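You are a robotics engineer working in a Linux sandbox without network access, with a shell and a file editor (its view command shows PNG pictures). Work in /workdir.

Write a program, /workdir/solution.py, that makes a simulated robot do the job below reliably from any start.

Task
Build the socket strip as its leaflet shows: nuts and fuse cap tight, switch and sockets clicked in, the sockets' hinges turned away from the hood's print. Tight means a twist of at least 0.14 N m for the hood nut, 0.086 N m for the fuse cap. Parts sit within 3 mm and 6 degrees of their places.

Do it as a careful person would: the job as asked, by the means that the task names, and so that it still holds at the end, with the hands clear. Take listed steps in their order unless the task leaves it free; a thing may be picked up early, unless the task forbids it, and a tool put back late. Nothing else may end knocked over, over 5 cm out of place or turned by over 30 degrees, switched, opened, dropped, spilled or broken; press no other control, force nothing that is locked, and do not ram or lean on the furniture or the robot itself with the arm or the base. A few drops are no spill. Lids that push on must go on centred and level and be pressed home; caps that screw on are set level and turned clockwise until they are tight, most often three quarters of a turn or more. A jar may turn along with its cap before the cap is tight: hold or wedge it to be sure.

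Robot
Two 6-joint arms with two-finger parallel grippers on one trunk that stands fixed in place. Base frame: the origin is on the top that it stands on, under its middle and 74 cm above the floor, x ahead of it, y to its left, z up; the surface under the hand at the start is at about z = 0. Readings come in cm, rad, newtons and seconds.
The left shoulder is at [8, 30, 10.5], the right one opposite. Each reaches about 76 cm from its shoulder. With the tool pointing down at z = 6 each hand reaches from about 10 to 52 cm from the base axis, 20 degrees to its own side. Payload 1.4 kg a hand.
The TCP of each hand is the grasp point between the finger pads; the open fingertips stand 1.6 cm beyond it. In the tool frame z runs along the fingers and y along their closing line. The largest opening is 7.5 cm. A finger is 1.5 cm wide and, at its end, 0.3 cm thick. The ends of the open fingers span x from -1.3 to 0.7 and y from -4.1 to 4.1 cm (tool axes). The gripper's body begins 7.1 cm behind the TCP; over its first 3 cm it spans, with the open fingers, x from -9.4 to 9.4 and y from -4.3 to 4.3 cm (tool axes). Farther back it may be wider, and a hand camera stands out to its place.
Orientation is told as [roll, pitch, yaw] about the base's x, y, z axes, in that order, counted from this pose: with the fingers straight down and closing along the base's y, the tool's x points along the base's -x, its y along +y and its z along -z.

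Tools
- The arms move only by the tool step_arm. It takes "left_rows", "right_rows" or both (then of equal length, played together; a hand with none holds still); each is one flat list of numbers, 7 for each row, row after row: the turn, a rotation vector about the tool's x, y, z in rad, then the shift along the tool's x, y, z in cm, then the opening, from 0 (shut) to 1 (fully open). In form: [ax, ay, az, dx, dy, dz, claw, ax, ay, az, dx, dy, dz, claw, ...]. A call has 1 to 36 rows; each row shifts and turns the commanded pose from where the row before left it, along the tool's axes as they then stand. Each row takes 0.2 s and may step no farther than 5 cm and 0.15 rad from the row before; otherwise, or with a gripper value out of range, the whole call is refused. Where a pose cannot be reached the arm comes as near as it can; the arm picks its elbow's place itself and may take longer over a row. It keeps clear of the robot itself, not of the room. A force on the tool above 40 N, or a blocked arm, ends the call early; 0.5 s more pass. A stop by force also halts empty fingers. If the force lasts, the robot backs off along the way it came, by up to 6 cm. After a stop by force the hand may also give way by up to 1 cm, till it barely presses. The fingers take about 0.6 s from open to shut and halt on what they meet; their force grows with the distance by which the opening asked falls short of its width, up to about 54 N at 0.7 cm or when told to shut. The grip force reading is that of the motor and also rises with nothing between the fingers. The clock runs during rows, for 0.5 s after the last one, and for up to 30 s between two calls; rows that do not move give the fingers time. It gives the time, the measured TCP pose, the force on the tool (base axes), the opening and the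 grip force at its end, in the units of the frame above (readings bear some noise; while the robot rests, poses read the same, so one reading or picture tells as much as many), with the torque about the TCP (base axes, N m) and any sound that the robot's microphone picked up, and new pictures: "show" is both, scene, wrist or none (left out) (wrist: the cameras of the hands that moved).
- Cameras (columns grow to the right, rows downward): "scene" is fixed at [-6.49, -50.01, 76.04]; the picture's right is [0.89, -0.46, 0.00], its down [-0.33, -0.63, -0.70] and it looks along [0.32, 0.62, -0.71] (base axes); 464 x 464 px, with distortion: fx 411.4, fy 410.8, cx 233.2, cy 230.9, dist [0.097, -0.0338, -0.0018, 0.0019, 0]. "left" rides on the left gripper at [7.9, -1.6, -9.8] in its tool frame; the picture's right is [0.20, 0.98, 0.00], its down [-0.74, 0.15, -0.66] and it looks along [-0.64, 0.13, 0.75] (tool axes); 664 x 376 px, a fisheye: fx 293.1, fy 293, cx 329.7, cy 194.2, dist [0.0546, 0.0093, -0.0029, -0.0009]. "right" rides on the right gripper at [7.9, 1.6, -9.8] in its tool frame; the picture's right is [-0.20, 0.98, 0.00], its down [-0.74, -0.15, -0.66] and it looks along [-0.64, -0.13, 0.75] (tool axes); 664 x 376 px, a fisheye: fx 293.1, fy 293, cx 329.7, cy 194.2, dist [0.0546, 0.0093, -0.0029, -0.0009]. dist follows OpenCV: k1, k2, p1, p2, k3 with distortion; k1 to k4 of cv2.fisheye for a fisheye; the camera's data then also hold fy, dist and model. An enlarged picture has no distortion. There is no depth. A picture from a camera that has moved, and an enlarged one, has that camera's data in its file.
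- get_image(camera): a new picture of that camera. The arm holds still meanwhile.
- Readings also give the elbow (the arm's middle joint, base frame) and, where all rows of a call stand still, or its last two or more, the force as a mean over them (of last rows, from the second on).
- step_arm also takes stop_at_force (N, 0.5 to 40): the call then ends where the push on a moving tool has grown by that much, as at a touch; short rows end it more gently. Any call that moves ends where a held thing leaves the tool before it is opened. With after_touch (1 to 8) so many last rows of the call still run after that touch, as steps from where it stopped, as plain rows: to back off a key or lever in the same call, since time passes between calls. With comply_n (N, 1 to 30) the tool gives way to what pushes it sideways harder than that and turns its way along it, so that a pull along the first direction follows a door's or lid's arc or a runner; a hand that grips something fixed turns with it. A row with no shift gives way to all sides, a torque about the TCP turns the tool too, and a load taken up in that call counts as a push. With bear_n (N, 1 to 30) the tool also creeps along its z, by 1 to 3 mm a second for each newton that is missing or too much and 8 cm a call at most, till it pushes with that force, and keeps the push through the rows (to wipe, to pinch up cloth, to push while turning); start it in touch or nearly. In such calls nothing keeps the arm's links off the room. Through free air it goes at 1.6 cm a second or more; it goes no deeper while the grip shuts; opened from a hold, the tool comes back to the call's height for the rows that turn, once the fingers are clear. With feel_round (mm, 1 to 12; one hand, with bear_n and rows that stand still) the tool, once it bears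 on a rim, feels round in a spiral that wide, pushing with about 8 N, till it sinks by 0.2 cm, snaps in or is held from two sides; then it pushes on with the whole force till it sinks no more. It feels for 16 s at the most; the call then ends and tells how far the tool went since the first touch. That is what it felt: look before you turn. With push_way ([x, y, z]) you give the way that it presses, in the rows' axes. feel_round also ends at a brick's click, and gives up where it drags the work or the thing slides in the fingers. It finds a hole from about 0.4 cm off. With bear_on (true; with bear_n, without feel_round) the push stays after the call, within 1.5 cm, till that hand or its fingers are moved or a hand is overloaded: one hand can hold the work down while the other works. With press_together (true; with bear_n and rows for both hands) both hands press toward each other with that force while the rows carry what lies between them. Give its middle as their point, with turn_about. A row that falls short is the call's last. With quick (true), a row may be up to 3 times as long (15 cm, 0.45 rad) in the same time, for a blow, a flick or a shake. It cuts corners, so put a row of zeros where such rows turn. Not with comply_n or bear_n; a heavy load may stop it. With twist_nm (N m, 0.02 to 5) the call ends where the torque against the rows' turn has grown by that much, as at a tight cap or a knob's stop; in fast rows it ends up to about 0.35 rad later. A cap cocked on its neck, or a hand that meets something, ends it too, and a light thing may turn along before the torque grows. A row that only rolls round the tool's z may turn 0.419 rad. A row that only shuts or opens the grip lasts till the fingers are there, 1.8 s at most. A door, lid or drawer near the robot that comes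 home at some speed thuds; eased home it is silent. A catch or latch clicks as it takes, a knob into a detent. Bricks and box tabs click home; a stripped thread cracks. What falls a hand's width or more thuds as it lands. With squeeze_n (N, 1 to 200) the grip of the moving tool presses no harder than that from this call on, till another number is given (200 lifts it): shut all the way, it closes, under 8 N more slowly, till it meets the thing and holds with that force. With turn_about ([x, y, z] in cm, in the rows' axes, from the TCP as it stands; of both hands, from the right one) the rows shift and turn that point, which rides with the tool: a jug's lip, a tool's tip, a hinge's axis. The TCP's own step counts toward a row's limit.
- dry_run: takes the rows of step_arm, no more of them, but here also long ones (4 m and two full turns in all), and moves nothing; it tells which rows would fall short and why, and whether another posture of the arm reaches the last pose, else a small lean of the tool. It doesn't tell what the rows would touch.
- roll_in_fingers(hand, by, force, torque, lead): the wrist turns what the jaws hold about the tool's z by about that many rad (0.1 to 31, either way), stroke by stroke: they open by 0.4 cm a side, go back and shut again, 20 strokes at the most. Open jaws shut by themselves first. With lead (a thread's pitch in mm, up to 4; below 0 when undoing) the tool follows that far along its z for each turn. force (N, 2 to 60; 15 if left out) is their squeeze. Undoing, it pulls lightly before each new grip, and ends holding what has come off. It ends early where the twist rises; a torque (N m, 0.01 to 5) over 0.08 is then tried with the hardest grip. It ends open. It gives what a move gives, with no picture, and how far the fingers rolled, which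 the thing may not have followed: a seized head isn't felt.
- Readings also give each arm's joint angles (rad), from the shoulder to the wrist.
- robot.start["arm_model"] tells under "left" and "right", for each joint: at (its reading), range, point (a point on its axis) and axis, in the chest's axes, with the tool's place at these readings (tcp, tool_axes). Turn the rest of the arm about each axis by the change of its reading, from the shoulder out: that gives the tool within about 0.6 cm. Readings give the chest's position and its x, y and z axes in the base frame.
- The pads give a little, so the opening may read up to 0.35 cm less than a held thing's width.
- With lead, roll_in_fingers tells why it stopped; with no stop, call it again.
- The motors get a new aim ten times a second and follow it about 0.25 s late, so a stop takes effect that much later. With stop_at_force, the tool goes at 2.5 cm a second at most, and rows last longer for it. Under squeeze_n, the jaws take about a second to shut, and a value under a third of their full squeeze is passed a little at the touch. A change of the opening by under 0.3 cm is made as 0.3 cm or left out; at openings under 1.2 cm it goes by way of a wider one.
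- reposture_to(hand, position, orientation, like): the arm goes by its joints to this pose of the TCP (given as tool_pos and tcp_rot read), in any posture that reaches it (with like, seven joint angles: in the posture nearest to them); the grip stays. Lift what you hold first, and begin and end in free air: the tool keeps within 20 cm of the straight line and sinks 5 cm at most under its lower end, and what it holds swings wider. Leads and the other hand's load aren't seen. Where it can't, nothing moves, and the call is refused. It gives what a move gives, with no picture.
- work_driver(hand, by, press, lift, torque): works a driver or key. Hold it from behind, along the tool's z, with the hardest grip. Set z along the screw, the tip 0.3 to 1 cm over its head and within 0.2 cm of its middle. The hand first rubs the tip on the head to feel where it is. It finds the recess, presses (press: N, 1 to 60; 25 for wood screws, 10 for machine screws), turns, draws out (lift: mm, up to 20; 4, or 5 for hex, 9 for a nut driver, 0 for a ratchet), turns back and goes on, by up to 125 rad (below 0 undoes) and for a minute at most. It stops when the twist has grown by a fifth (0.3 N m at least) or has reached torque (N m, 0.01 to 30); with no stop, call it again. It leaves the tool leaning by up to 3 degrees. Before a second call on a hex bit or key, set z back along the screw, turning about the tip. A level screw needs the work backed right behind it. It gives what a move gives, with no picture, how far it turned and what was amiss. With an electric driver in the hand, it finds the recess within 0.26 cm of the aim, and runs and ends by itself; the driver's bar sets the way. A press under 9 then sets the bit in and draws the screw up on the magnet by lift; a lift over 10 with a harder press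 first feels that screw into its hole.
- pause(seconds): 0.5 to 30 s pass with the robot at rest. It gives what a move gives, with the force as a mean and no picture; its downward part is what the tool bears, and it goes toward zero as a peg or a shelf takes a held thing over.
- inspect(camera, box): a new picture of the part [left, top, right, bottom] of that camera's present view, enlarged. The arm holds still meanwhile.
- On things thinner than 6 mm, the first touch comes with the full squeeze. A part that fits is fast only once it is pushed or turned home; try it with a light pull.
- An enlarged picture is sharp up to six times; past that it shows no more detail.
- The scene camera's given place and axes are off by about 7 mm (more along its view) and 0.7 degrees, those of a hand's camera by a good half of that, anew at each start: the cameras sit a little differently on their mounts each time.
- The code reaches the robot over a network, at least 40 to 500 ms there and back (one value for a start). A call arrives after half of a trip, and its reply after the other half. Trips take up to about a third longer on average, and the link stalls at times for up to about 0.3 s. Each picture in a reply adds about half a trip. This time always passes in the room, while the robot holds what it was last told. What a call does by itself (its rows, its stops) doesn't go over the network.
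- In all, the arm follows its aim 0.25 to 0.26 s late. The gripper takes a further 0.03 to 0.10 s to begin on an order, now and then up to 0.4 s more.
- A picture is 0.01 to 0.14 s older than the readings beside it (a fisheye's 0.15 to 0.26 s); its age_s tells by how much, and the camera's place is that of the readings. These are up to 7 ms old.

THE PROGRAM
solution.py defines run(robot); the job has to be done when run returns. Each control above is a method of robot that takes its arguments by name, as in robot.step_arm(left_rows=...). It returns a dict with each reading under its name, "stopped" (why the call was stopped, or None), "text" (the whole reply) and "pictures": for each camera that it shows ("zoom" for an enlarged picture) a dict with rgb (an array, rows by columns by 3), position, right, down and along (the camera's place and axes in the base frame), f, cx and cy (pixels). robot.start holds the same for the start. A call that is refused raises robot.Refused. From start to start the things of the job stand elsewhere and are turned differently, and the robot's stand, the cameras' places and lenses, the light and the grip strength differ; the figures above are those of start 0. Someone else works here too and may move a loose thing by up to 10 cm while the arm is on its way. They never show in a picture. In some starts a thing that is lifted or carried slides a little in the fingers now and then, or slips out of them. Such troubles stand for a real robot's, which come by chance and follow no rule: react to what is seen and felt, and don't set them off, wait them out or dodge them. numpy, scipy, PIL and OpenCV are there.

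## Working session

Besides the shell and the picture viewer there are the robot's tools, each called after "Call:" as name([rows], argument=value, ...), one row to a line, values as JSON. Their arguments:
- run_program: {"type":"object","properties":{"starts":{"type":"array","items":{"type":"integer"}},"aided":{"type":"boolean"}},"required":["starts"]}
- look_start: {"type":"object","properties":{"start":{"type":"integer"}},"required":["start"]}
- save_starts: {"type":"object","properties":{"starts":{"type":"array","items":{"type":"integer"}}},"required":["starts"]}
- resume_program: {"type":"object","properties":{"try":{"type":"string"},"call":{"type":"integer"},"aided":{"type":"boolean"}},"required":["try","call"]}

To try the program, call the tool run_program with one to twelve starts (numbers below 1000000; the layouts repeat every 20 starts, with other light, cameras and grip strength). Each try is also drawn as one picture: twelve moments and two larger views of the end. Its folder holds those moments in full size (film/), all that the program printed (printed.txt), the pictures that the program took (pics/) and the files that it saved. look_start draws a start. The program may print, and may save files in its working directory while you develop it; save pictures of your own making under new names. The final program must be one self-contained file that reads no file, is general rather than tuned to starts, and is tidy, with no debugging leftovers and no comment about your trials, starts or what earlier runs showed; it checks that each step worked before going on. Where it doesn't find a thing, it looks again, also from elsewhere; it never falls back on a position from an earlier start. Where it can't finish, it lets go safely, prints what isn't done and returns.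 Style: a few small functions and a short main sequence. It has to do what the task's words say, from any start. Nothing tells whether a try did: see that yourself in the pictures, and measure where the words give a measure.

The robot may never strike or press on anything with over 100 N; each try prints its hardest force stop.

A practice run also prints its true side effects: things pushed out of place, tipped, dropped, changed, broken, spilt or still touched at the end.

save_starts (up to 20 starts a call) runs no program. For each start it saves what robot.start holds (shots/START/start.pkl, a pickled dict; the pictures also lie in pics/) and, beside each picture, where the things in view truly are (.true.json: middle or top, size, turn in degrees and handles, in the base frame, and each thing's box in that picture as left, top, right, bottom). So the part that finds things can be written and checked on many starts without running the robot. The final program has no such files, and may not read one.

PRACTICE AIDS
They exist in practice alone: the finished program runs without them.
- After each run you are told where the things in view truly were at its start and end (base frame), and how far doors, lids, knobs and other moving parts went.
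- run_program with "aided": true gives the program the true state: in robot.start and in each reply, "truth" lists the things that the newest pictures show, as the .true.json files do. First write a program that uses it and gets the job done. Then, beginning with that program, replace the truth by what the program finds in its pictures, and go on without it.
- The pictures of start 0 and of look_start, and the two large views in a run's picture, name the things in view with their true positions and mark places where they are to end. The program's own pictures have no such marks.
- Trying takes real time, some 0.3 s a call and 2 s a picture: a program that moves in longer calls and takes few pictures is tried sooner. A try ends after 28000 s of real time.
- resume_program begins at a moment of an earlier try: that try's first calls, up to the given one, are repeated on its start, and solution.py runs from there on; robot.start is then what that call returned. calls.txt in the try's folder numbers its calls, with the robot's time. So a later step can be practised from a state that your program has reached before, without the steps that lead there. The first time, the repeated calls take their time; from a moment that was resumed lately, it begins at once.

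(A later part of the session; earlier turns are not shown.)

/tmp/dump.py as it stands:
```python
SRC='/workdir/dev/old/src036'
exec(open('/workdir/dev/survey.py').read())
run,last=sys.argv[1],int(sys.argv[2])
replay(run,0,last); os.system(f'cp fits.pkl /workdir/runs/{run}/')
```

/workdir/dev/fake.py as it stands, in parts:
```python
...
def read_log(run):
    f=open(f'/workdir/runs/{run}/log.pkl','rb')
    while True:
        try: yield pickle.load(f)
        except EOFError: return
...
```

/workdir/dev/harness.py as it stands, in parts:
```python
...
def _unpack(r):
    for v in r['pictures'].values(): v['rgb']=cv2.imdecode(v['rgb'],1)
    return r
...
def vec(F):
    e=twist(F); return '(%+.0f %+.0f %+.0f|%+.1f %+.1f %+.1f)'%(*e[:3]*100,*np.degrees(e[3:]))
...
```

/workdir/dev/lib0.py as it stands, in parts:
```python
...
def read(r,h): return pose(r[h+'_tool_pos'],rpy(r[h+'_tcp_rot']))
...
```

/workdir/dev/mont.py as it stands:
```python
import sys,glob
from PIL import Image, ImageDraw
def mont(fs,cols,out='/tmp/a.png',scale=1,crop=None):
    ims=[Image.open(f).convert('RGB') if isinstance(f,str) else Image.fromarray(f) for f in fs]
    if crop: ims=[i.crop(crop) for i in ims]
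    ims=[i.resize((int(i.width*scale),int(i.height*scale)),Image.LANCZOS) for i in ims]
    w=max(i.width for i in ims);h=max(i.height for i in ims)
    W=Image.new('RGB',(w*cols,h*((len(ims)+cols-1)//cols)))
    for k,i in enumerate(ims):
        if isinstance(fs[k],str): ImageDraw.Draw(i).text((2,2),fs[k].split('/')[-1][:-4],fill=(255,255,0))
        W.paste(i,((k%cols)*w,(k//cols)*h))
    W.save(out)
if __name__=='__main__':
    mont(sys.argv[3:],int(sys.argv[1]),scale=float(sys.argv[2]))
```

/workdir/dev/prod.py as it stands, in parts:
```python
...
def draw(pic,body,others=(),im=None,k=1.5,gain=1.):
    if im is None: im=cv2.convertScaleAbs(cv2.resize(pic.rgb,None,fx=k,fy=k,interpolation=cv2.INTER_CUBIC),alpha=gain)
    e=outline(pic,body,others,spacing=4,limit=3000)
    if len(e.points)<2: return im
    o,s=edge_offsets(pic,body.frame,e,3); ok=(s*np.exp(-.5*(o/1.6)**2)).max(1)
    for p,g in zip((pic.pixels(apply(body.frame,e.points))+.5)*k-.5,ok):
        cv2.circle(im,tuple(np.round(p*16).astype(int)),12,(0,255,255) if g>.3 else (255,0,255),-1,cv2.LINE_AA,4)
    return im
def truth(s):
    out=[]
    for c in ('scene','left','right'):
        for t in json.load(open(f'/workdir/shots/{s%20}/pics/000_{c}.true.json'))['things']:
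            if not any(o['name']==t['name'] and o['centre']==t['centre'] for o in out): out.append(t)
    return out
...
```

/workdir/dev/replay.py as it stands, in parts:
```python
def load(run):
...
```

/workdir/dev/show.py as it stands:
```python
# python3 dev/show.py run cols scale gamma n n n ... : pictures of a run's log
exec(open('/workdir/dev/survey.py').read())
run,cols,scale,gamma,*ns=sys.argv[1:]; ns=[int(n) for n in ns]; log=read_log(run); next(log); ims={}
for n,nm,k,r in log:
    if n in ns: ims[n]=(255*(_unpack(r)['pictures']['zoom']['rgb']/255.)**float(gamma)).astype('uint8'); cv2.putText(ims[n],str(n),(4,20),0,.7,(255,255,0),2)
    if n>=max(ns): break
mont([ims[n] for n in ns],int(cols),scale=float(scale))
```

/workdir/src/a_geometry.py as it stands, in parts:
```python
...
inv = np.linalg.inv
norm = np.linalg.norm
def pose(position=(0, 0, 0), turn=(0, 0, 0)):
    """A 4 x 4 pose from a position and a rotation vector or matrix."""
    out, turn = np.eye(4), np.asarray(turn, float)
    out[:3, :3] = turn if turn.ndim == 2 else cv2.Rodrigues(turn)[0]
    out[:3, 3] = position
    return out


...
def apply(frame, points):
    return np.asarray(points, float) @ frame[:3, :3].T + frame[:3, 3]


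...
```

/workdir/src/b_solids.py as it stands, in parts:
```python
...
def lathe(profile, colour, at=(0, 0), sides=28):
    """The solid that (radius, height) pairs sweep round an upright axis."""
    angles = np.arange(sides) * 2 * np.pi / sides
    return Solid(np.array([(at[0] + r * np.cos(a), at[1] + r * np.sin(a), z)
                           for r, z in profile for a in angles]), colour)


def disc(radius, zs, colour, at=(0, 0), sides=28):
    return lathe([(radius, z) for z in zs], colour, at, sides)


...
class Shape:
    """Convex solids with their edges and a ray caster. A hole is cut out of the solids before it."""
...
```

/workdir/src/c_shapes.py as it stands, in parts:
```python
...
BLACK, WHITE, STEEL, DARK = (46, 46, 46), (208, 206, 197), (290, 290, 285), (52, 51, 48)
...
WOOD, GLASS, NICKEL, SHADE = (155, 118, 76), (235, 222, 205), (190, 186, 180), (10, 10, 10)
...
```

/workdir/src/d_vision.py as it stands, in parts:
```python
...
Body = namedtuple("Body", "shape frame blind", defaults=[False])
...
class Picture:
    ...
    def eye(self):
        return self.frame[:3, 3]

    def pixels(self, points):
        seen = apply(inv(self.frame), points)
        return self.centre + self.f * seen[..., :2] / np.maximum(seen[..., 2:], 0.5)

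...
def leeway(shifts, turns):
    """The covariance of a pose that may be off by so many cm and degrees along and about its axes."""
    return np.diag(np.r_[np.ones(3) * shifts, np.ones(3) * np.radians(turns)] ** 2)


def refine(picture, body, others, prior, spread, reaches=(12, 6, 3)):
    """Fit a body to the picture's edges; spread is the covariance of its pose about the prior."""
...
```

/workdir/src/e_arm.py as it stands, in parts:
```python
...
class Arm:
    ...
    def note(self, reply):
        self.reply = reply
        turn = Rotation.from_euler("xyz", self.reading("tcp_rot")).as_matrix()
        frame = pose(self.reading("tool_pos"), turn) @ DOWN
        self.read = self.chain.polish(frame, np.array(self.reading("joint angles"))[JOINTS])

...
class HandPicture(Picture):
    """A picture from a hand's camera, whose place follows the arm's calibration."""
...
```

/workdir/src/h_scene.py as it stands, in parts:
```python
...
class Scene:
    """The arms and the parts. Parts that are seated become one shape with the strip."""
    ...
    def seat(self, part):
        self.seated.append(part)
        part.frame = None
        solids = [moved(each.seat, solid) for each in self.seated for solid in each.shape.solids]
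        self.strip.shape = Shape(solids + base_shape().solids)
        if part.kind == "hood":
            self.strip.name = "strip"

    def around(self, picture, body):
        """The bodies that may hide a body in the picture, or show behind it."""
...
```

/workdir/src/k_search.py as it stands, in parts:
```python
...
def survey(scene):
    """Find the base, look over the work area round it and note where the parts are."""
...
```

View /tmp/a.png

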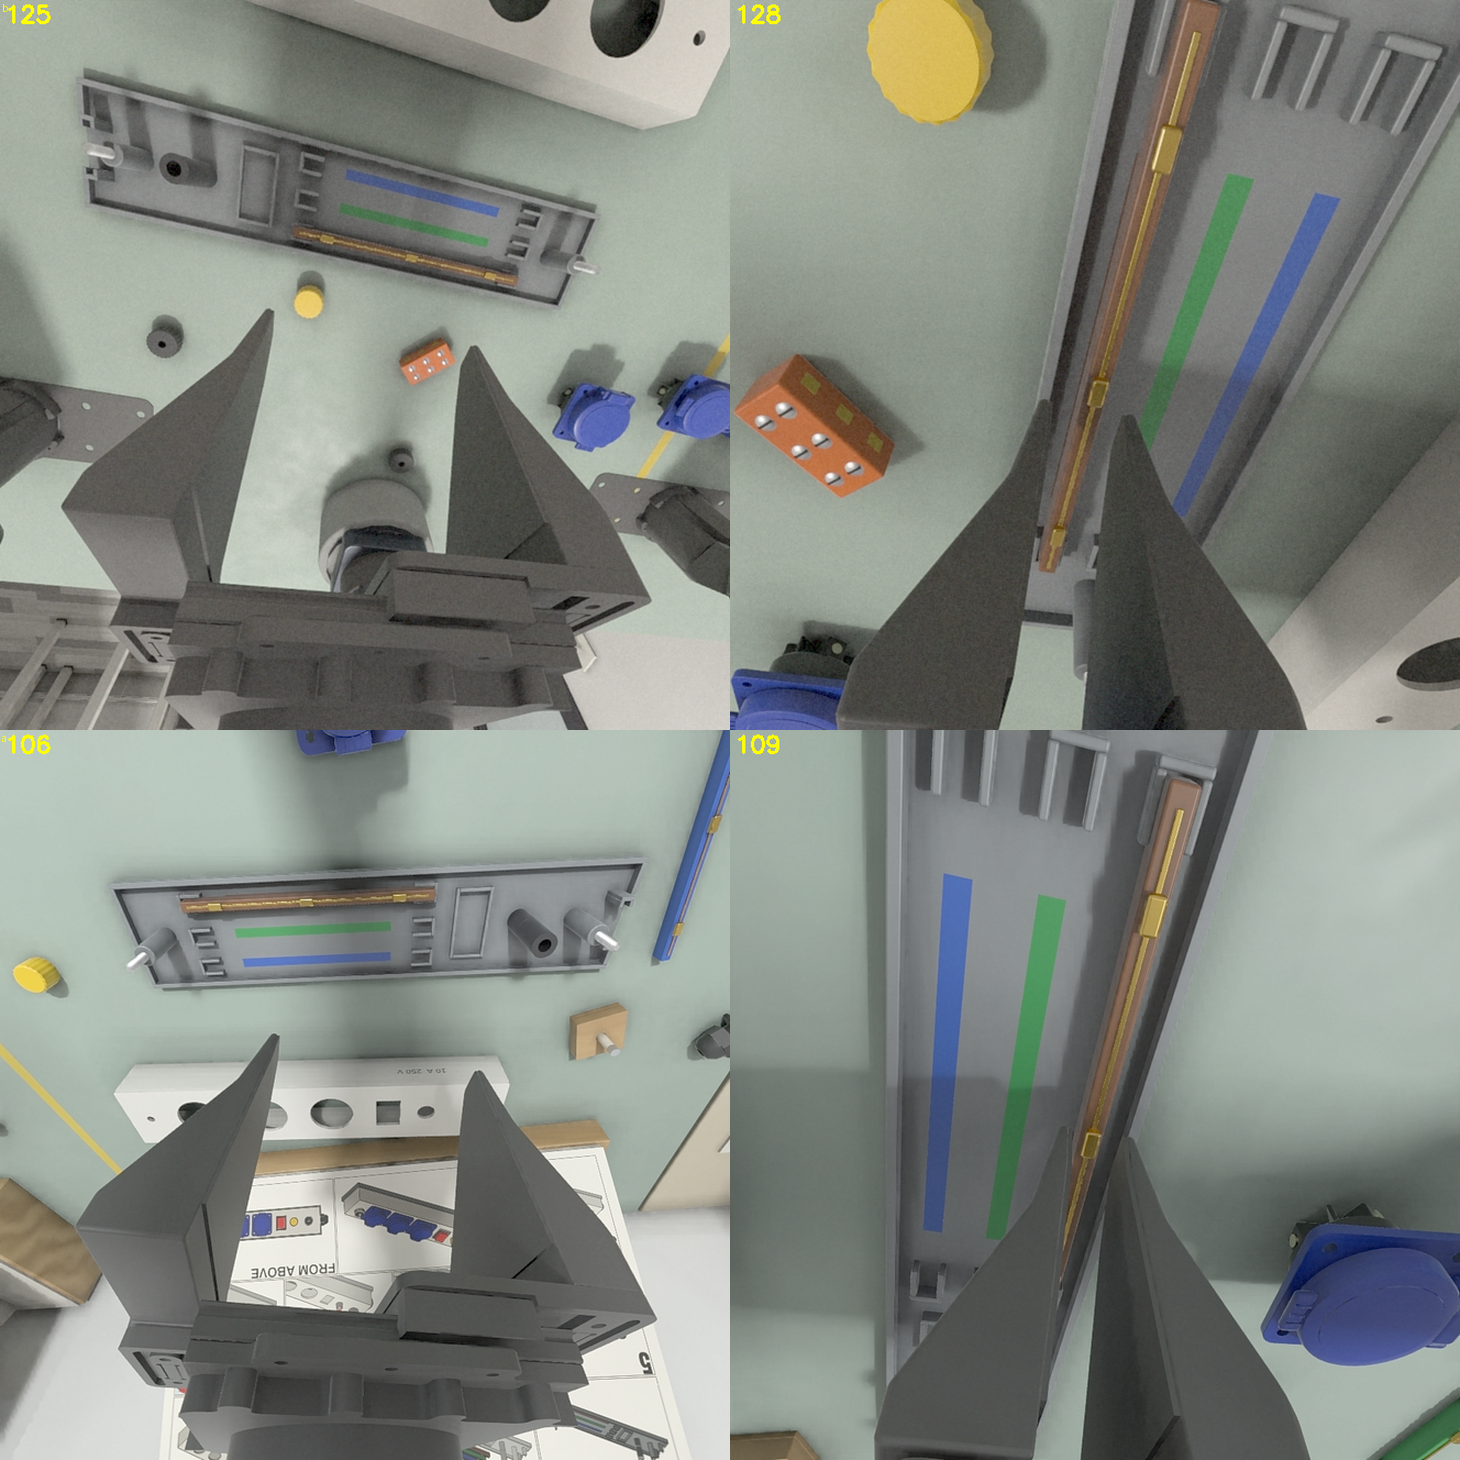

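```bash
cd /workdir; export OMP_NUM_THREADS=1; awk -F'[][]' '$2>=225 && $2<=262' runs/036_start132/trace.txt | grep -v dry_run | cut -c1-150 | grep -E 'fit|spot|^\[(259|260|261|257)' ; python3 dev/show.py 036_start132 3 .75 .55 228 240 258; cat /tmp/d1.log /tmp/d2.log; ls runs/036*/fits.pkl
```

```text
[228]   fit nut q=0.34 n=156 d=[ 1.5  -0.09 -0.3 ] [ 0.1  1.8 -0.4]
[228]   spot nut q=0.33 n=171 (53.5 19.1 0.4|11)
[231]   spot nut q=0.60 n=33 (53.9 19.5 0.3|-1)
[234]   spot strip q=0.62 n=351 (31.0 29.0 -0.2|108)
[237]   spot strip q=0.62 n=352 (30.9 28.9 -0.1|108)
[240]   fit nut q=0.39 n=160 d=[ 1.05 -0.27 -0.42] [-0.3  2.2  0.3]
[240]   spot nut q=0.26 n=180 (53.3 19.1 0.6|-1)
[243]   spot nut q=0.58 n=35 (53.6 19.4 0.3|-4)
[246]   fit nut q=0.35 n=160 d=[ 1.04 -0.14 -0.62] [-0.3  2.7 -0.9]
[246]   spot nut q=0.26 n=184 (53.1 19.1 0.5|3)
[249]   spot nut q=0.59 n=34 (53.6 19.4 0.3|-3)
[252]   fit nut q=0.37 n=159 d=[ 0.98 -0.21 -0.97] [0.2 3.4 0.1]
[252]   spot nut q=0.35 n=177 (53.0 19.1 -0.1|-13)
[255]   spot nut q=0.62 n=35 (53.6 19.4 0.4|-3)
[257] step_arm {'left_rows': 22} t 562.2 [52.71, 19.0, 6.71] F [0.1, 0.3, 2.2] w 3.58 
[258]   fit nut q=0.39 n=160 d=[ 0.92 -0.13 -1.37] [-0.1  3.8  0.5]
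[258]   spot nut q=0.25 n=188 (52.2 19.3 -0.1|-1)
[258]   fit nut q=0.39 n=160 d=[ 0.92 -0.13 -1.37] [-0.1  3.8  0.5]
[259] step_arm {'left_rows': 2} t 563.8 [52.96, 18.72, 4.19] F [-4.4, 1.7, 4.1] w 3.58 
[260] step_arm {'left_rows': 9} t 566.4 [53.0, 18.86, 4.19] F [-5.6, 0.4, 2.8] w 3.58 
[261] step_arm {'left_rows': 9} t 568.9 [53.0, 18.88, 4.11] F [-4.1, 0.1, 5.4] w 3.58 
[261] RES FAILURE the left hand does not get to its grip
brown bar: the brown bar does not drop into its slots
brown bar: the left hand does not get to its grip
blue bar: the right hand does not get to its grip
gland: the left hand does not get to its grip
gland: the gland is not to be seen in the fingers
runs/036_start124/fits.pkl
runs/036_start139/fits.pkl
```

View /tmp/a.png

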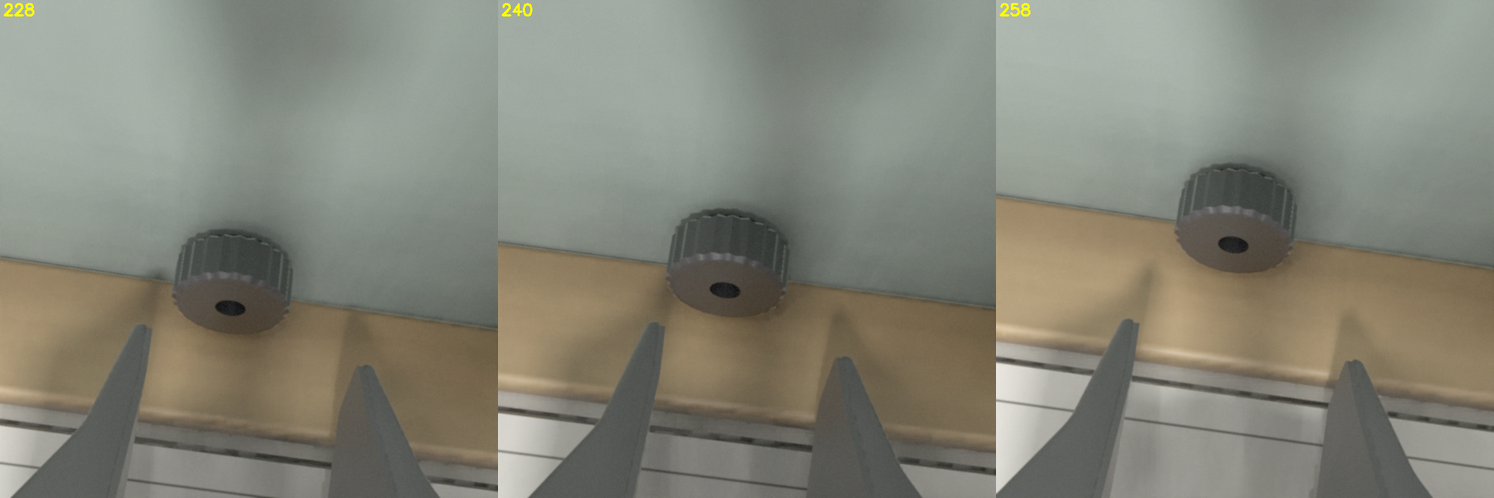

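```bash
cd /workdir; export OMP_NUM_THREADS=1; cat > dev/refit.py <<'E'
# offline: the fits of a run with their pictures and the scene as it stood
exec(open('/workdir/dev/survey.py').read())
def unpickle(f):
    f=open(f,'rb')
    while True:
        try: yield pickle.load(f)
        except EOFError: return
def records(run,want=lambda r:True):
    """yields record, scene, picture, body"""
    log=read_log(run); start=_unpack(next(log))
    class R: pass
    R.start=start
    if 'arm_model' not in start: R.start=pickle.load(open('/workdir/shots/0/start.pkl','rb'))
    scene=Scene(R); arms={a.hand:a for a in scene.arms}; P=scene.parts; n=-1
    for r in unpickle(f'/workdir/runs/{run}/fits.pkl'):
        if not want(r): continue
        while n<r['n']:
            n,nm,k,reply=next(log)
            if not isinstance(reply,str) and 'left_tool_pos' in reply:
                for a in scene.arms: a.note(reply)
        if 'zoom' in reply['pictures'] and reply['pictures']['zoom']['rgb'].ndim<3: _unpack(reply)
        for p,s in zip(P,r['seats']): p.seat=s
        for i in r['seated']:
            if P[i] not in scene.seated: scene.seat(P[i])
        for p,f in zip(P,r['frames']): p.frame=f
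        A=arms[r['hand']]
        for a in scene.arms: a.load=None
        A.load=P[r['load']] if r['load'] else None; A.grip=r['grip']; A.tool_at=lambda q,t=r['tool']:t; A.mount=inv(r['tool'])@r['eye']; A.reply=dict(A.reply,**{A.hand+'_gripper_width':r['width']})
        pic=HandPicture(A,reply['pictures']['zoom']); pic.n=n
        same=[p for p in P if p.name==r['name'] and p not in scene.seated]
        part=A.load if A.load in same else min(same,key=lambda p:99 if p.frame is None else norm((p.frame-r['prior'])[:3,3]))
        r['part']=part
        yield r,scene,pic,Body(part.shape,r['prior'])
E
cat > /tmp/t4.py <<'E'
exec(open('/workdir/dev/refit.py').read())
from scipy.optimize import minimize
S=[]
for run,ns in (('036_start124',(267,273,279,402)),('036_start132',(228,240,246))):
    seen=set()
    for r,scene,pic,body in records(run,lambda r:r['name']=='nut' and r['n'] in ns):
        if r['n'] in seen: continue
        seen.add(r['n']); others=scene.around(pic,body); S.append((pic,r['frame'],others,r))
def shape(R,c,z0,c2,h): return Shape([lathe([(R-c2,z0),(R,z0+c2),(R,1.2-c),(R-c,1.2)],BLACK),disc(h,(1.19,1.202),SHADE,sides=16)])
def run(p,show=False):
    sh=shape(*p); q=[]; ims=[]
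    for pic,f,others,r in S:
        f=pose(f[:3,3],r['prior'][:3,:3]); f[:3,3]=apply(r['frame'],(0,0,1.2))-f[:3,2]*1.2
        fit=refine(pic,Body(sh,f),others,f,leeway(1.5,.3),(12,6,3)); q.append(fit.quality)
        if show:
            print(r['n'],round(fit.quality,2),fit.count,vec(inv(r['prior'])@fit.frame),fit.frame[:3,3].round(2))
            im=draw(pic,Body(sh,fit.frame),others,k=2,gain=1.5); c=(pic.pixels(apply(fit.frame,(0,0,.6)))*2).astype(int); ims.append(im[max(c[1]-240,0):c[1]+240,max(c[0]-240,0):c[0]+240])
    if show: mont(ims,4,scale=.75)
    return np.mean(q)
for z0 in (0,.1,.15,.2,.25,.3): print(z0,[round(run((1.05,c,z0,.06,.28)),3) for c in (.04,.08,.12)])
best_=minimize(lambda p:-run((1.05,*p)),[.08,.2,.06,.28],method='Nelder-Mead',options=dict(maxfev=60,initial_simplex=np.array([.08,.2,.06,.28])+np.vstack([np.zeros(4),np.eye(4)*.03]))); print(best_.x,best_.fun)
run((1.05,*best_.x),True)
E
python3 /tmp/t4.py; python3 - <<'E'
exec(open('/workdir/dev/prod.py').read())
print([t['centre'] for t in truth(12) if 'nut' in t['name']])
E
```

```text
[[53.3, 27.9, 0.6], [53.6, 19.1, 0.6]]Traceback (most recent call last):
  File "/tmp/t4.py", line 6, in <module>
    for r,scene,pic,body in records(run,lambda r:r['name']=='nut' and r['n'] in ns):
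                            ~~~~~~~^^^^^^^^^^^^^^^^^^^^^^^^^^^^^^^^^^^^^^^^^^^^^^^^
  File "<string>", line 15, in records
  File "<string>", line 4, in unpickle
FileNotFoundError: [Errno 2] No such file or directory: '/workdir/runs/036_start132/fits.pkl'
```

View /tmp/a.png

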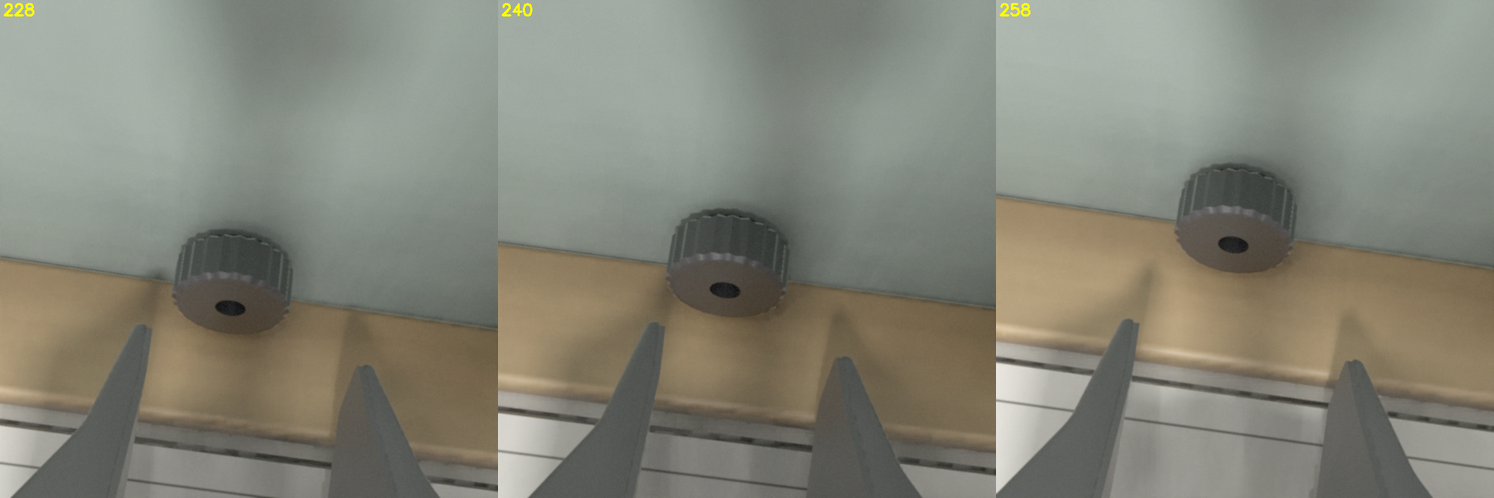

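```bash
cd /workdir; export OMP_NUM_THREADS=1; while pgrep -f dump.py >/dev/null; do sleep 3; done; ls runs/036*/fits.pkl; python3 /tmp/t4.py
```

```text
runs/036_start124/fits.pkl
runs/036_start125/fits.pkl
runs/036_start129/fits.pkl
runs/036_start132/fits.pkl
runs/036_start139/fits.pkl
0 [np.float64(0.497), np.float64(0.488), np.float64(0.486)]
0.1 [np.float64(0.537), np.float64(0.534), np.float64(0.534)]
0.15 [np.float64(0.565), np.float64(0.573), np.float64(0.572)]
0.2 [np.float64(0.505), np.float64(0.49), np.float64(0.489)]
0.25 [np.float64(0.514), np.float64(0.516), np.float64(0.511)]
0.3 [np.float64(0.53), np.float64(0.544), np.float64(0.546)]
[0.058 0.255 0.111 0.267] -0.5520223411171751
267 0.59 168 (-21 -4 +58|-0.1 +0.1 +0.0) [19.14 -7.7   0.58]
273 0.6 173 (-97 -0 +61|-0.0 +0.2 +0.0) [18.97 -7.76  0.61]
279 0.71 145 (-5 -4 +37|-0.0 +0.1 -0.0) [19.2  -7.55  7.02]
402 0.83 108 (-53 -41 +78|-0.0 -0.0 -0.0) [35.85 33.74  7.93]
228 0.38 138 (+6 -25 +46|-0.0 +0.0 +0.0) [53.47 19.07  0.46]
240 0.35 141 (+7 -37 +12|-0.0 +0.0 +0.0) [53.7  19.03  0.12]
246 0.4 142 (-30 -30 +12|+0.0 +0.2 +0.0) [53.23 19.09  0.12]
```

View /tmp/a.png

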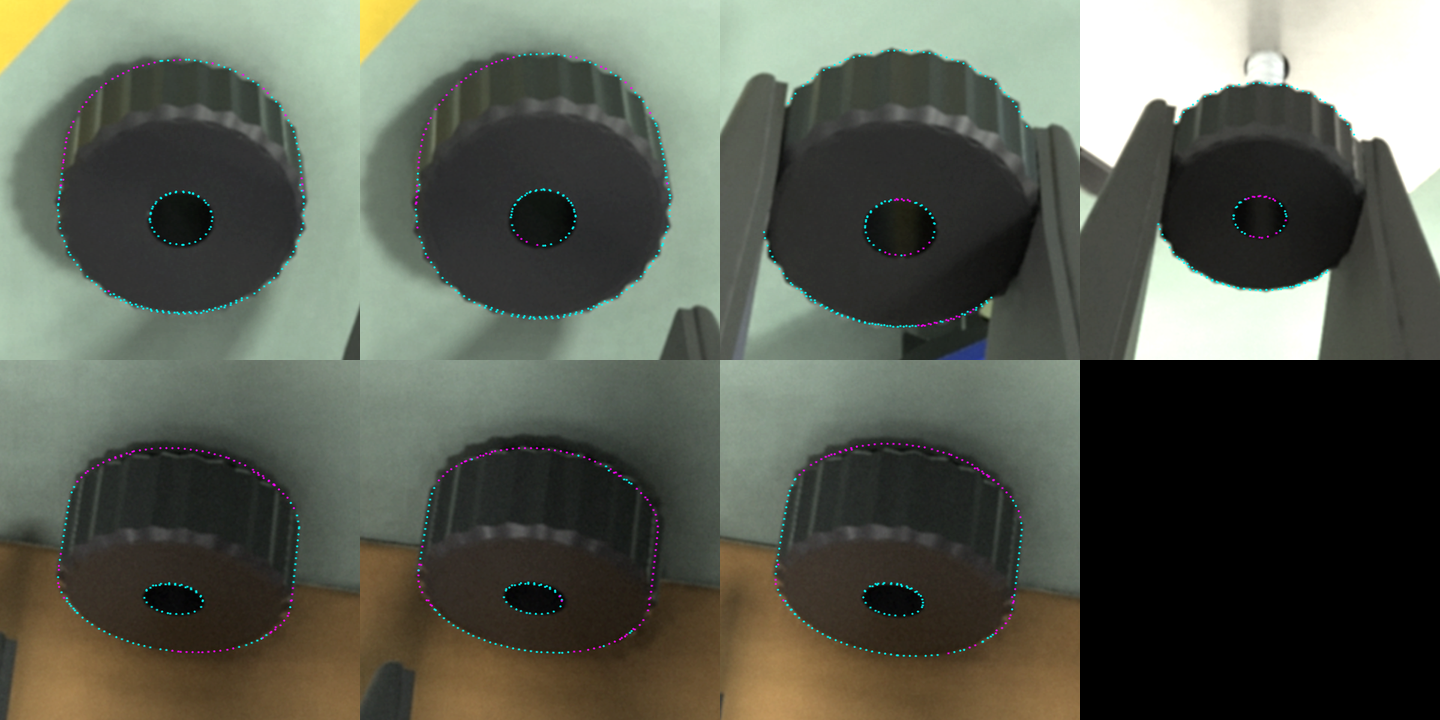

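```bash
cd /workdir; export OMP_NUM_THREADS=1; awk -F'[][]' '$2>=49 && $2<=54' runs/036_start129/trace.txt | grep -v spot| cut -c1-170;  awk -F'[][]' '$2>=127 && $2<=131' runs/036_start139/trace.txt | cut -c1-170; grep -E 'spot (gland|nut)' runs/036_start139/trace.txt | awk '{print $1,$3,$4,$5,$6,$7,$8}' | head -32 | paste - - ; python3 - <<'E'
exec(open('/workdir/dev/prod.py').read())
print([(t['name'],t['centre'],t['yaw']) for t in truth(19) if 'nut' in t['name'] or 'gland' in t['name']],[(t['name'],t['centre'],t['yaw']) for t in truth(9) if 'brown' in t['name']])
E
python3 dev/show.py 036_start129 1 .7 .8 51; cp /tmp/a.png /tmp/b.png; python3 dev/show.py 036_start139 3 .7 .7 77 251 399;  python3 dev/mont.py 1 1 /tmp/a.png /tmp/b.png
```

```text
[49] dry_run {'left_rows': 24} t None None F None w None every row is in reach
[50] step_arm {'left_rows': 24} t 61.4 [34.98, 61.96, 3.45] F [1.1, 1.8, 0.9] w 2.02 
[51]   fit brown bar q=0.72 n=484 d=[ 0.25 -0.11 -0.71] [ 3.  -0.4  0.1]
[51]   fit brown bar q=0.72 n=484 d=[ 0.25 -0.11 -0.71] [ 3.  -0.4  0.1]
[51] RES pick brown bar (35.4 62.2 0.0|108) left cost 4.6 yaw 0 tilt 0 lean 0 to (30.8 27.8 0.9|-95)
[52] step_arm {'left_rows': 1} t 62.5 [35.2, 62.26, 1.71] F [-5.0, -5.5, 1.5] w 2.0 
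[53] step_arm {'left_rows': 9} t 64.8 [35.13, 62.3, 1.75] F [1.5, 2.7, 4.4] w 2.0 
[54] step_arm {'left_rows': 9} t 67.2 [35.2, 62.26, 1.71] F [-2.5, -1.4, 3.3] w 2.0 
[54] RES FAILURE the left hand does not get to its grip
[127] step_arm {'left_rows': 17} t 249.9 [23.86, 2.48, 4.25] F [0.9, -3.8, 1.2] w 1.68 
[128]   fit brown bar q=0.80 n=649 d=[ 0.18 -0.09 -0.02] [ 1.5 -0.9  0.2]
[128]   fit brown bar q=0.80 n=649 d=[ 0.18 -0.09 -0.02] [ 1.5 -0.9  0.2]
[128] RES pick brown bar (24.6 3.2 0.6|90) left cost 7.1 yaw 180 tilt 0 lean 0 to (23.8 3.5 0.9|90)
[129] step_arm {'left_rows': 1} t 251.1 [24.03, 2.72, 2.61] F [-1.6, -1.0, 5.0] w 1.39 
[130] step_arm {'left_rows': 9} t 253.4 [24.04, 2.72, 2.64] F [-0.5, -0.5, 1.9] w 1.39 
[131] step_arm {'left_rows': 9} t 255.8 [24.06, 2.74, 2.62] F [-0.1, 0.2, 4.8] w 1.39 
[131] RES FAILURE the left hand does not get to its grip
[53] nut q=0.68 n=39 (14.8 19.1 0.1|0)	[53] nut q=0.54 n=23 (2.0 36.1 0.0|-1)
[53] gland q=0.34 n=16 (49.4 -11.1 0.0|-115)	[56] gland q=0.50 n=31 (2.2 41.3 0.1|-52)
[60] gland q=0.35 n=50 (7.6 40.4 0.3|87)	[63] gland q=0.54 n=31 (14.6 20.1 0.0|-177)
[66] gland q=0.48 n=29 (10.0 27.4 0.4|-1)	[70] gland q=0.44 n=25 (4.0 19.7 0.4|154)
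[74] gland q=0.49 n=77 (30.7 21.3 0.3|-2)	[77] gland q=0.62 n=49 (30.6 20.7 -0.1|-1)
[251] gland q=0.00 n=0 None  	[254] gland q=0.37 n=60 (22.6 13.7 0.0|175)
[257] gland q=0.51 n=31 (43.8 3.8 -0.2|-161)	[260] gland q=0.24 n=49 (46.2 3.1 0.1|-59)
[263] gland q=0.45 n=64 (36.2 22.5 -0.0|-89)	[266] gland q=0.59 n=62 (22.5 2.3 0.2|179)
[269] gland q=0.00 n=0 None  	[272] gland q=0.55 n=57 (22.5 -6.3 0.0|-1)
[276] gland q=0.35 n=56 (9.8 -21.3 0.0|-0)	[280] gland q=0.35 n=45 (6.7 -0.9 -0.1|-149)
[284] gland q=0.44 n=44 (9.7 -0.0 0.1|12)	[288] gland q=0.58 n=40 (22.4 -0.3 -0.1|180)
[291] gland q=0.00 n=0 None  	[294] gland q=0.50 n=31 (22.8 2.2 0.0|180)
[297] gland q=0.00 n=0 None  	[300] gland q=0.50 n=37 (22.8 4.7 -0.1|178)
[303] gland q=0.66 n=51 (22.5 -2.8 -0.3|-179)	[307] gland q=0.00 n=0 None  
[310] gland q=0.42 n=46 (7.9 -0.3 -0.3|18)	[314] gland q=0.36 n=52 (9.5 -20.5 0.2|92)
[318] gland q=0.28 n=59 (6.7 -0.5 0.2|-159)	[322] gland q=0.35 n=44 (6.7 -1.5 -0.3|-155)
[('strip gland', [45.6, 4.1, 1.2], 111.0), ('hood nut', [14.9, 19.0, 0.6], -85.0), ('hood nut', [7.8, -0.6, 0.6], -134.0), ('rail nut', [35.3, -29.5, 0.9], -90.0)] [('brown bus bar', [35.7, 61.9, 0.7], 108.0)]
```

View /tmp/a.png

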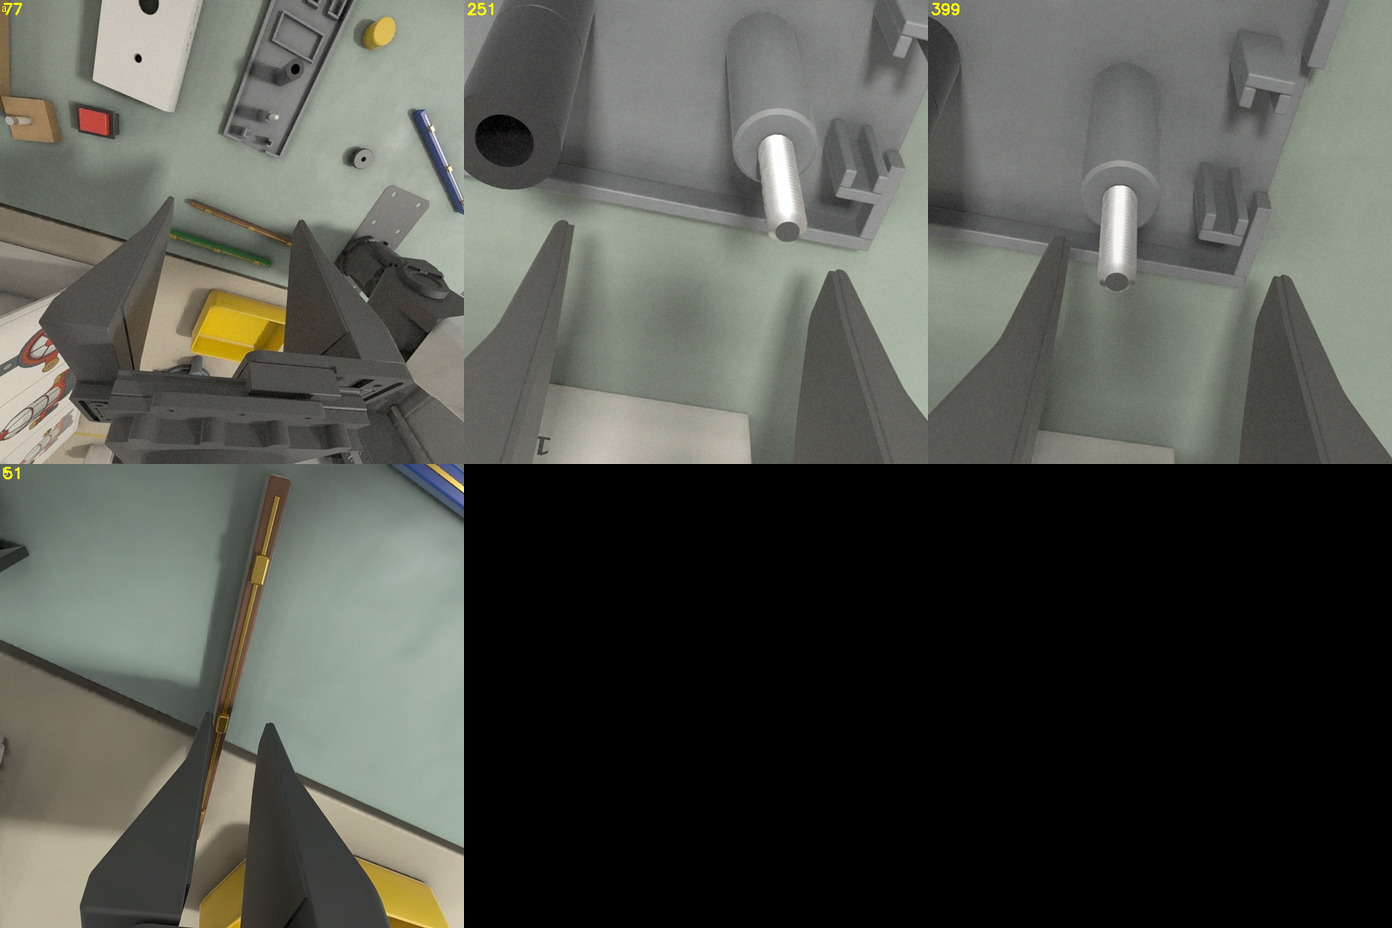

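```bash
cd /workdir; export OMP_NUM_THREADS=1; awk -F'[][]' '$2>=61 && $2<=67' runs/036_start129/trace.txt | grep -v spot| cut -c1-150; cat > /tmp/t5.py <<'E'
exec(open('/workdir/dev/refit.py').read())
import collections
D=collections.defaultdict(list)
for run in sorted(glob.glob('/workdir/runs/036*/fits.pkl')):
    for r in unpickle(run):
        D[r['name'].split()[-1],r['why']].append(r['q'])
        if r['why'].startswith('confirm') or r['why'].endswith('confirm'): 
            if 'measure' not in r['why']: print(run[-12:-9],r['n'],r['name'][:5],'q%.2f'%r['q'],vec(inv(r['prior'])@r['frame']),end=' ; ')
print()
for k in sorted(D): print(k,len(D[k]),np.percentile(D[k],[0,10,50,100]).round(2))
E
python3 /tmp/t5.py
```

```text
[61] step_arm {'left_rows': 36} t 83.7 [35.42, 62.27, 3.51] F [2.6, 2.5, 1.7] w 1.98 
[62]   fit brown bar q=0.60 n=600 d=[-0.33  0.1   0.31] [-0.9  0.  -0.4]
[62]   fit brown bar q=0.60 n=600 d=[-0.33  0.1   0.31] [-0.9  0.  -0.4]
[62] RES pick brown bar (35.2 61.8 0.0|108) left cost 5.8 yaw 180 tilt 0 lean 0 to (30.5 27.1 0.9|84)
[63] step_arm {'left_rows': 1} t 84.7 [35.28, 61.98, 2.03] F [3.9, 3.6, 1.0] w 1.98 
[64] step_arm {'left_rows': 9} t 87.1 [35.31, 62.07, 1.94] F [0.8, 0.6, -0.4] w 1.98 
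[65] step_arm {'left_rows': 1, 'squeeze_n': 45} t 88.5 [35.35, 62.11, 1.95] F [0.9, 1.1, 0.8] w 0.51 
[66] step_arm {'left_rows': 8} t 90.6 [35.32, 62.07, 8.43] F [-0.4, -1.8, -1.5] w 0.51 
[67]   fit brown bar q=0.69 n=327 d=[-0.01 -0.04  0.05] [-0.7 -0.8 -0.1]
[67] RES    grip off (-4 -4 +1|-0.7 -0.8 -0.1) w 0.51
124 125 brown q0.70 (-12 -16 +16|-3.6 +0.3 -0.1) ; 124 151 green q0.71 (+44 +42 +13|+0.3 +0.2 +0.0) ; 124 170 blue  q0.78 (+24 +20 -2|+3.4 -0.0 -0.4) ; 124 189 gland q0.71 (+3 +15 +8|-0.3 +0.6 -0.1) ; 124 208 block q0.79 (-0 -21 -10|+0.6 +0.2 -0.2) ; 124 221 block q0.74 (-24 +23 -1|+0.5 +2.2 -0.5) ; 124 238 hood q0.93 (-25 +2 +6|-0.1 -0.4 +0.1) ; 124 267 nut q0.39 (-11 +6 +31|-1.2 +1.8 +0.5) ; 124 273 nut q0.38 (-81 +12 +26|-1.7 +0.3 +2.8) ; 125 74 brown q0.70 (-3 +4 -41|+5.0 +0.2 -0.4) ; 125 122 brown q0.66 (+5 -22 -5|+0.1 +0.1 -0.3) ; 125 138 green q0.72 (+25 +11 -29|+4.0 -0.3 -0.3) ; 125 174 blue  q0.87 (-5 -3 -29|-0.4 +0.4 -0.7) ; 125 209 gland q0.78 (-71 -42 +32|-0.1 -0.5 +0.9) ; 125 228 block q0.73 (+40 -57 -12|+0.6 +0.1 -0.5) ; 125 244 hood q0.93 (-1 +1 +6|+0.2 -0.6 +0.2) ; 129 51 brown q0.72 (+25 -11 -71|+3.0 -0.4 +0.1) ; 129 62 brown q0.60 (-33 +10 +31|-0.9 +0.0 -0.4) ; 129 109 brown q0.77 (+56 +15 -22|+0.5 -0.3 +0.6) ; 129 158 brown q0.77 (-49 -1 +14|-0.2 +0.1 +0.5) ; 129 206 brown q0.77 (+61 +11 -15|+0.3 -0.3 +0.7) ; 132 55 brown q0.57 (+42 +12 -38|+4.5 -0.2 -0.4) ; 132 61 brown q0.52 (+21 +7 -57|-0.9 +1.1 -0.1) ; 132 91 green q0.56 (-29 -28 +21|-0.1 +0.2 -0.3) ; 132 97 green q0.57 (-24 -36 +11|+0.0 +0.5 -0.1) ; 132 117 blue  q0.68 (+67 -42 -1|+2.1 -0.7 -0.2) ; 132 140 gland q0.59 (+11 +78 -5|+0.3 -0.6 -1.2) ; 132 154 gland q0.62 (+11 +6 +7|+0.7 +1.1 -0.2) ; 132 176 block q0.76 (+22 -10 -15|-0.2 +0.8 -0.3) ; 132 197 hood q0.90 (-8 -22 -20|-0.2 +0.7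 -0.0) ; 132 228 nut q0.34 (+150 -9 -30|+0.1 +1.8 -0.4) ; 132 240 nut q0.39 (+105 -27 -42|-0.3 +2.2 +0.3) ; 132 246 nut q0.35 (+104 -14 -62|-0.3 +2.7 -0.9) ; 132 252 nut q0.37 (+98 -21 -97|+0.2 +3.4 +0.1) ; 132 258 nut q0.39 (+92 -13 -137|-0.1 +3.8 +0.5) ; 139 80 brown q0.73 (-39 -8 -26|-6.2 +0.6 -0.4) ; 139 128 brown q0.80 (+18 -9 -2|+1.5 -0.9 +0.2) ; 139 142 brown q0.65 (-22 +78 -23|+0.3 +0.2 +0.4) ; 139 165 green q0.54 (-19 -3 +5|-0.3 +0.3 -0.9) ; 139 171 green q0.51 (+41 +12 -14|+0.3 -0.7 +0.1) ; 139 185 green q0.75 (-9 +40 -44|+4.1 -0.6 +1.5) ; 139 211 blue  q0.65 (+49 -52 +12|+1.7 -0.3 -0.0) ; 139 230 blue  q0.76 (-8 -24 +47|-1.6 -1.0 -0.0) ; 139 251 gland q0.24 (+166 -106 +35|-0.4 -0.6 -0.4) ; 139 269 gland q0.18 (-72 -108 +54|+0.5 +1.6 -0.9) ; 139 291 gland q0.31 (-85 +65 +73|+1.0 +2.4 -0.4) ; 139 297 gland q0.17 (-76 -155 +3|-0.7 -0.2 +0.5) ; 139 307 gland q0.30 (-86 -97 +64|+0.2 +1.1 -1.6) ; 139 399 gland q0.47 (-112 +63 -92|+0.5 +1.5 +0.3) ; 139 410 gland q0.26 (-43 -0 -44|-0.2 +0.0 -0.1) ; 139 422 gland q0.52 (-147 -18 -42|+0.7 +0.6 +2.1) ; 
('bar', 'best/<genexpr>') 69 [0.31 0.57 0.74 0.83]
('bar', 'confirm/measure') 22 [0.51 0.57 0.72 0.87]
('bar', 'look_at_load/measure_load') 19 [0.54 0.58 0.67 0.82]
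('bar', 'reach_for/confirm') 25 [0.51 0.55 0.7  0.87]
('bar', 'sight/measure_load') 18 [0.57 0.62 0.73 0.81]
('base', 'look_at_seat/measure') 112 [0.57 0.62 0.68 0.82]
('block', 'best/<genexpr>') 6 [0.78 0.78 0.78 0.79]
('block', 'confirm/measure') 4 [0.73 0.73 0.75 0.79]
('block', 'look_at_load/measure_load') 4 [0.63 0.63 0.67 0.72]
('block', 'reach_for/confirm') 4 [0.73 0.73 0.75 0.79]
('block', 'sight/measure_load') 7 [0.68 0.71 0.72 0.75]
('gland', 'best/<genexpr>') 6 [0.55 0.55 0.76 0.84]
('gland', 'confirm/measure') 6 [0.47 0.5  0.61 0.78]
('gland', 'look_at_load/measure_load') 6 [0.21 0.26 0.68 0.89]
('gland', 'reach_for/confirm') 12 [0.17 0.19 0.39 0.78]
('gland', 'sight/measure_load') 6 [0.71 0.73 0.8  0.94]
('hood', 'confirm/measure') 3 [0.9  0.91 0.93 0.93]
('hood', 'look_at_load/measure_load') 3 [0.6  0.6  0.62 0.71]
('hood', 'reach_for/confirm') 3 [0.9  0.91 0.93 0.93]
('hood', 'sight/measure_load') 6 [0.62 0.64 0.71 0.73]
('nut', 'confirm/measure') 2 [0.39 0.39 0.39 0.4 ]
('nut', 'look_at_load/measure_load') 1 [0.48 0.48 0.48 0.48]
('nut', 'reach_for/confirm') 7 [0.34 0.35 0.38 0.39]
('nut', 'sight/measure_load') 1 [0.54 0.54 0.54 0.54]
('strip', 'look_at_seat/measure') 3 [0.52 0.53 0.57 0.59]
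```

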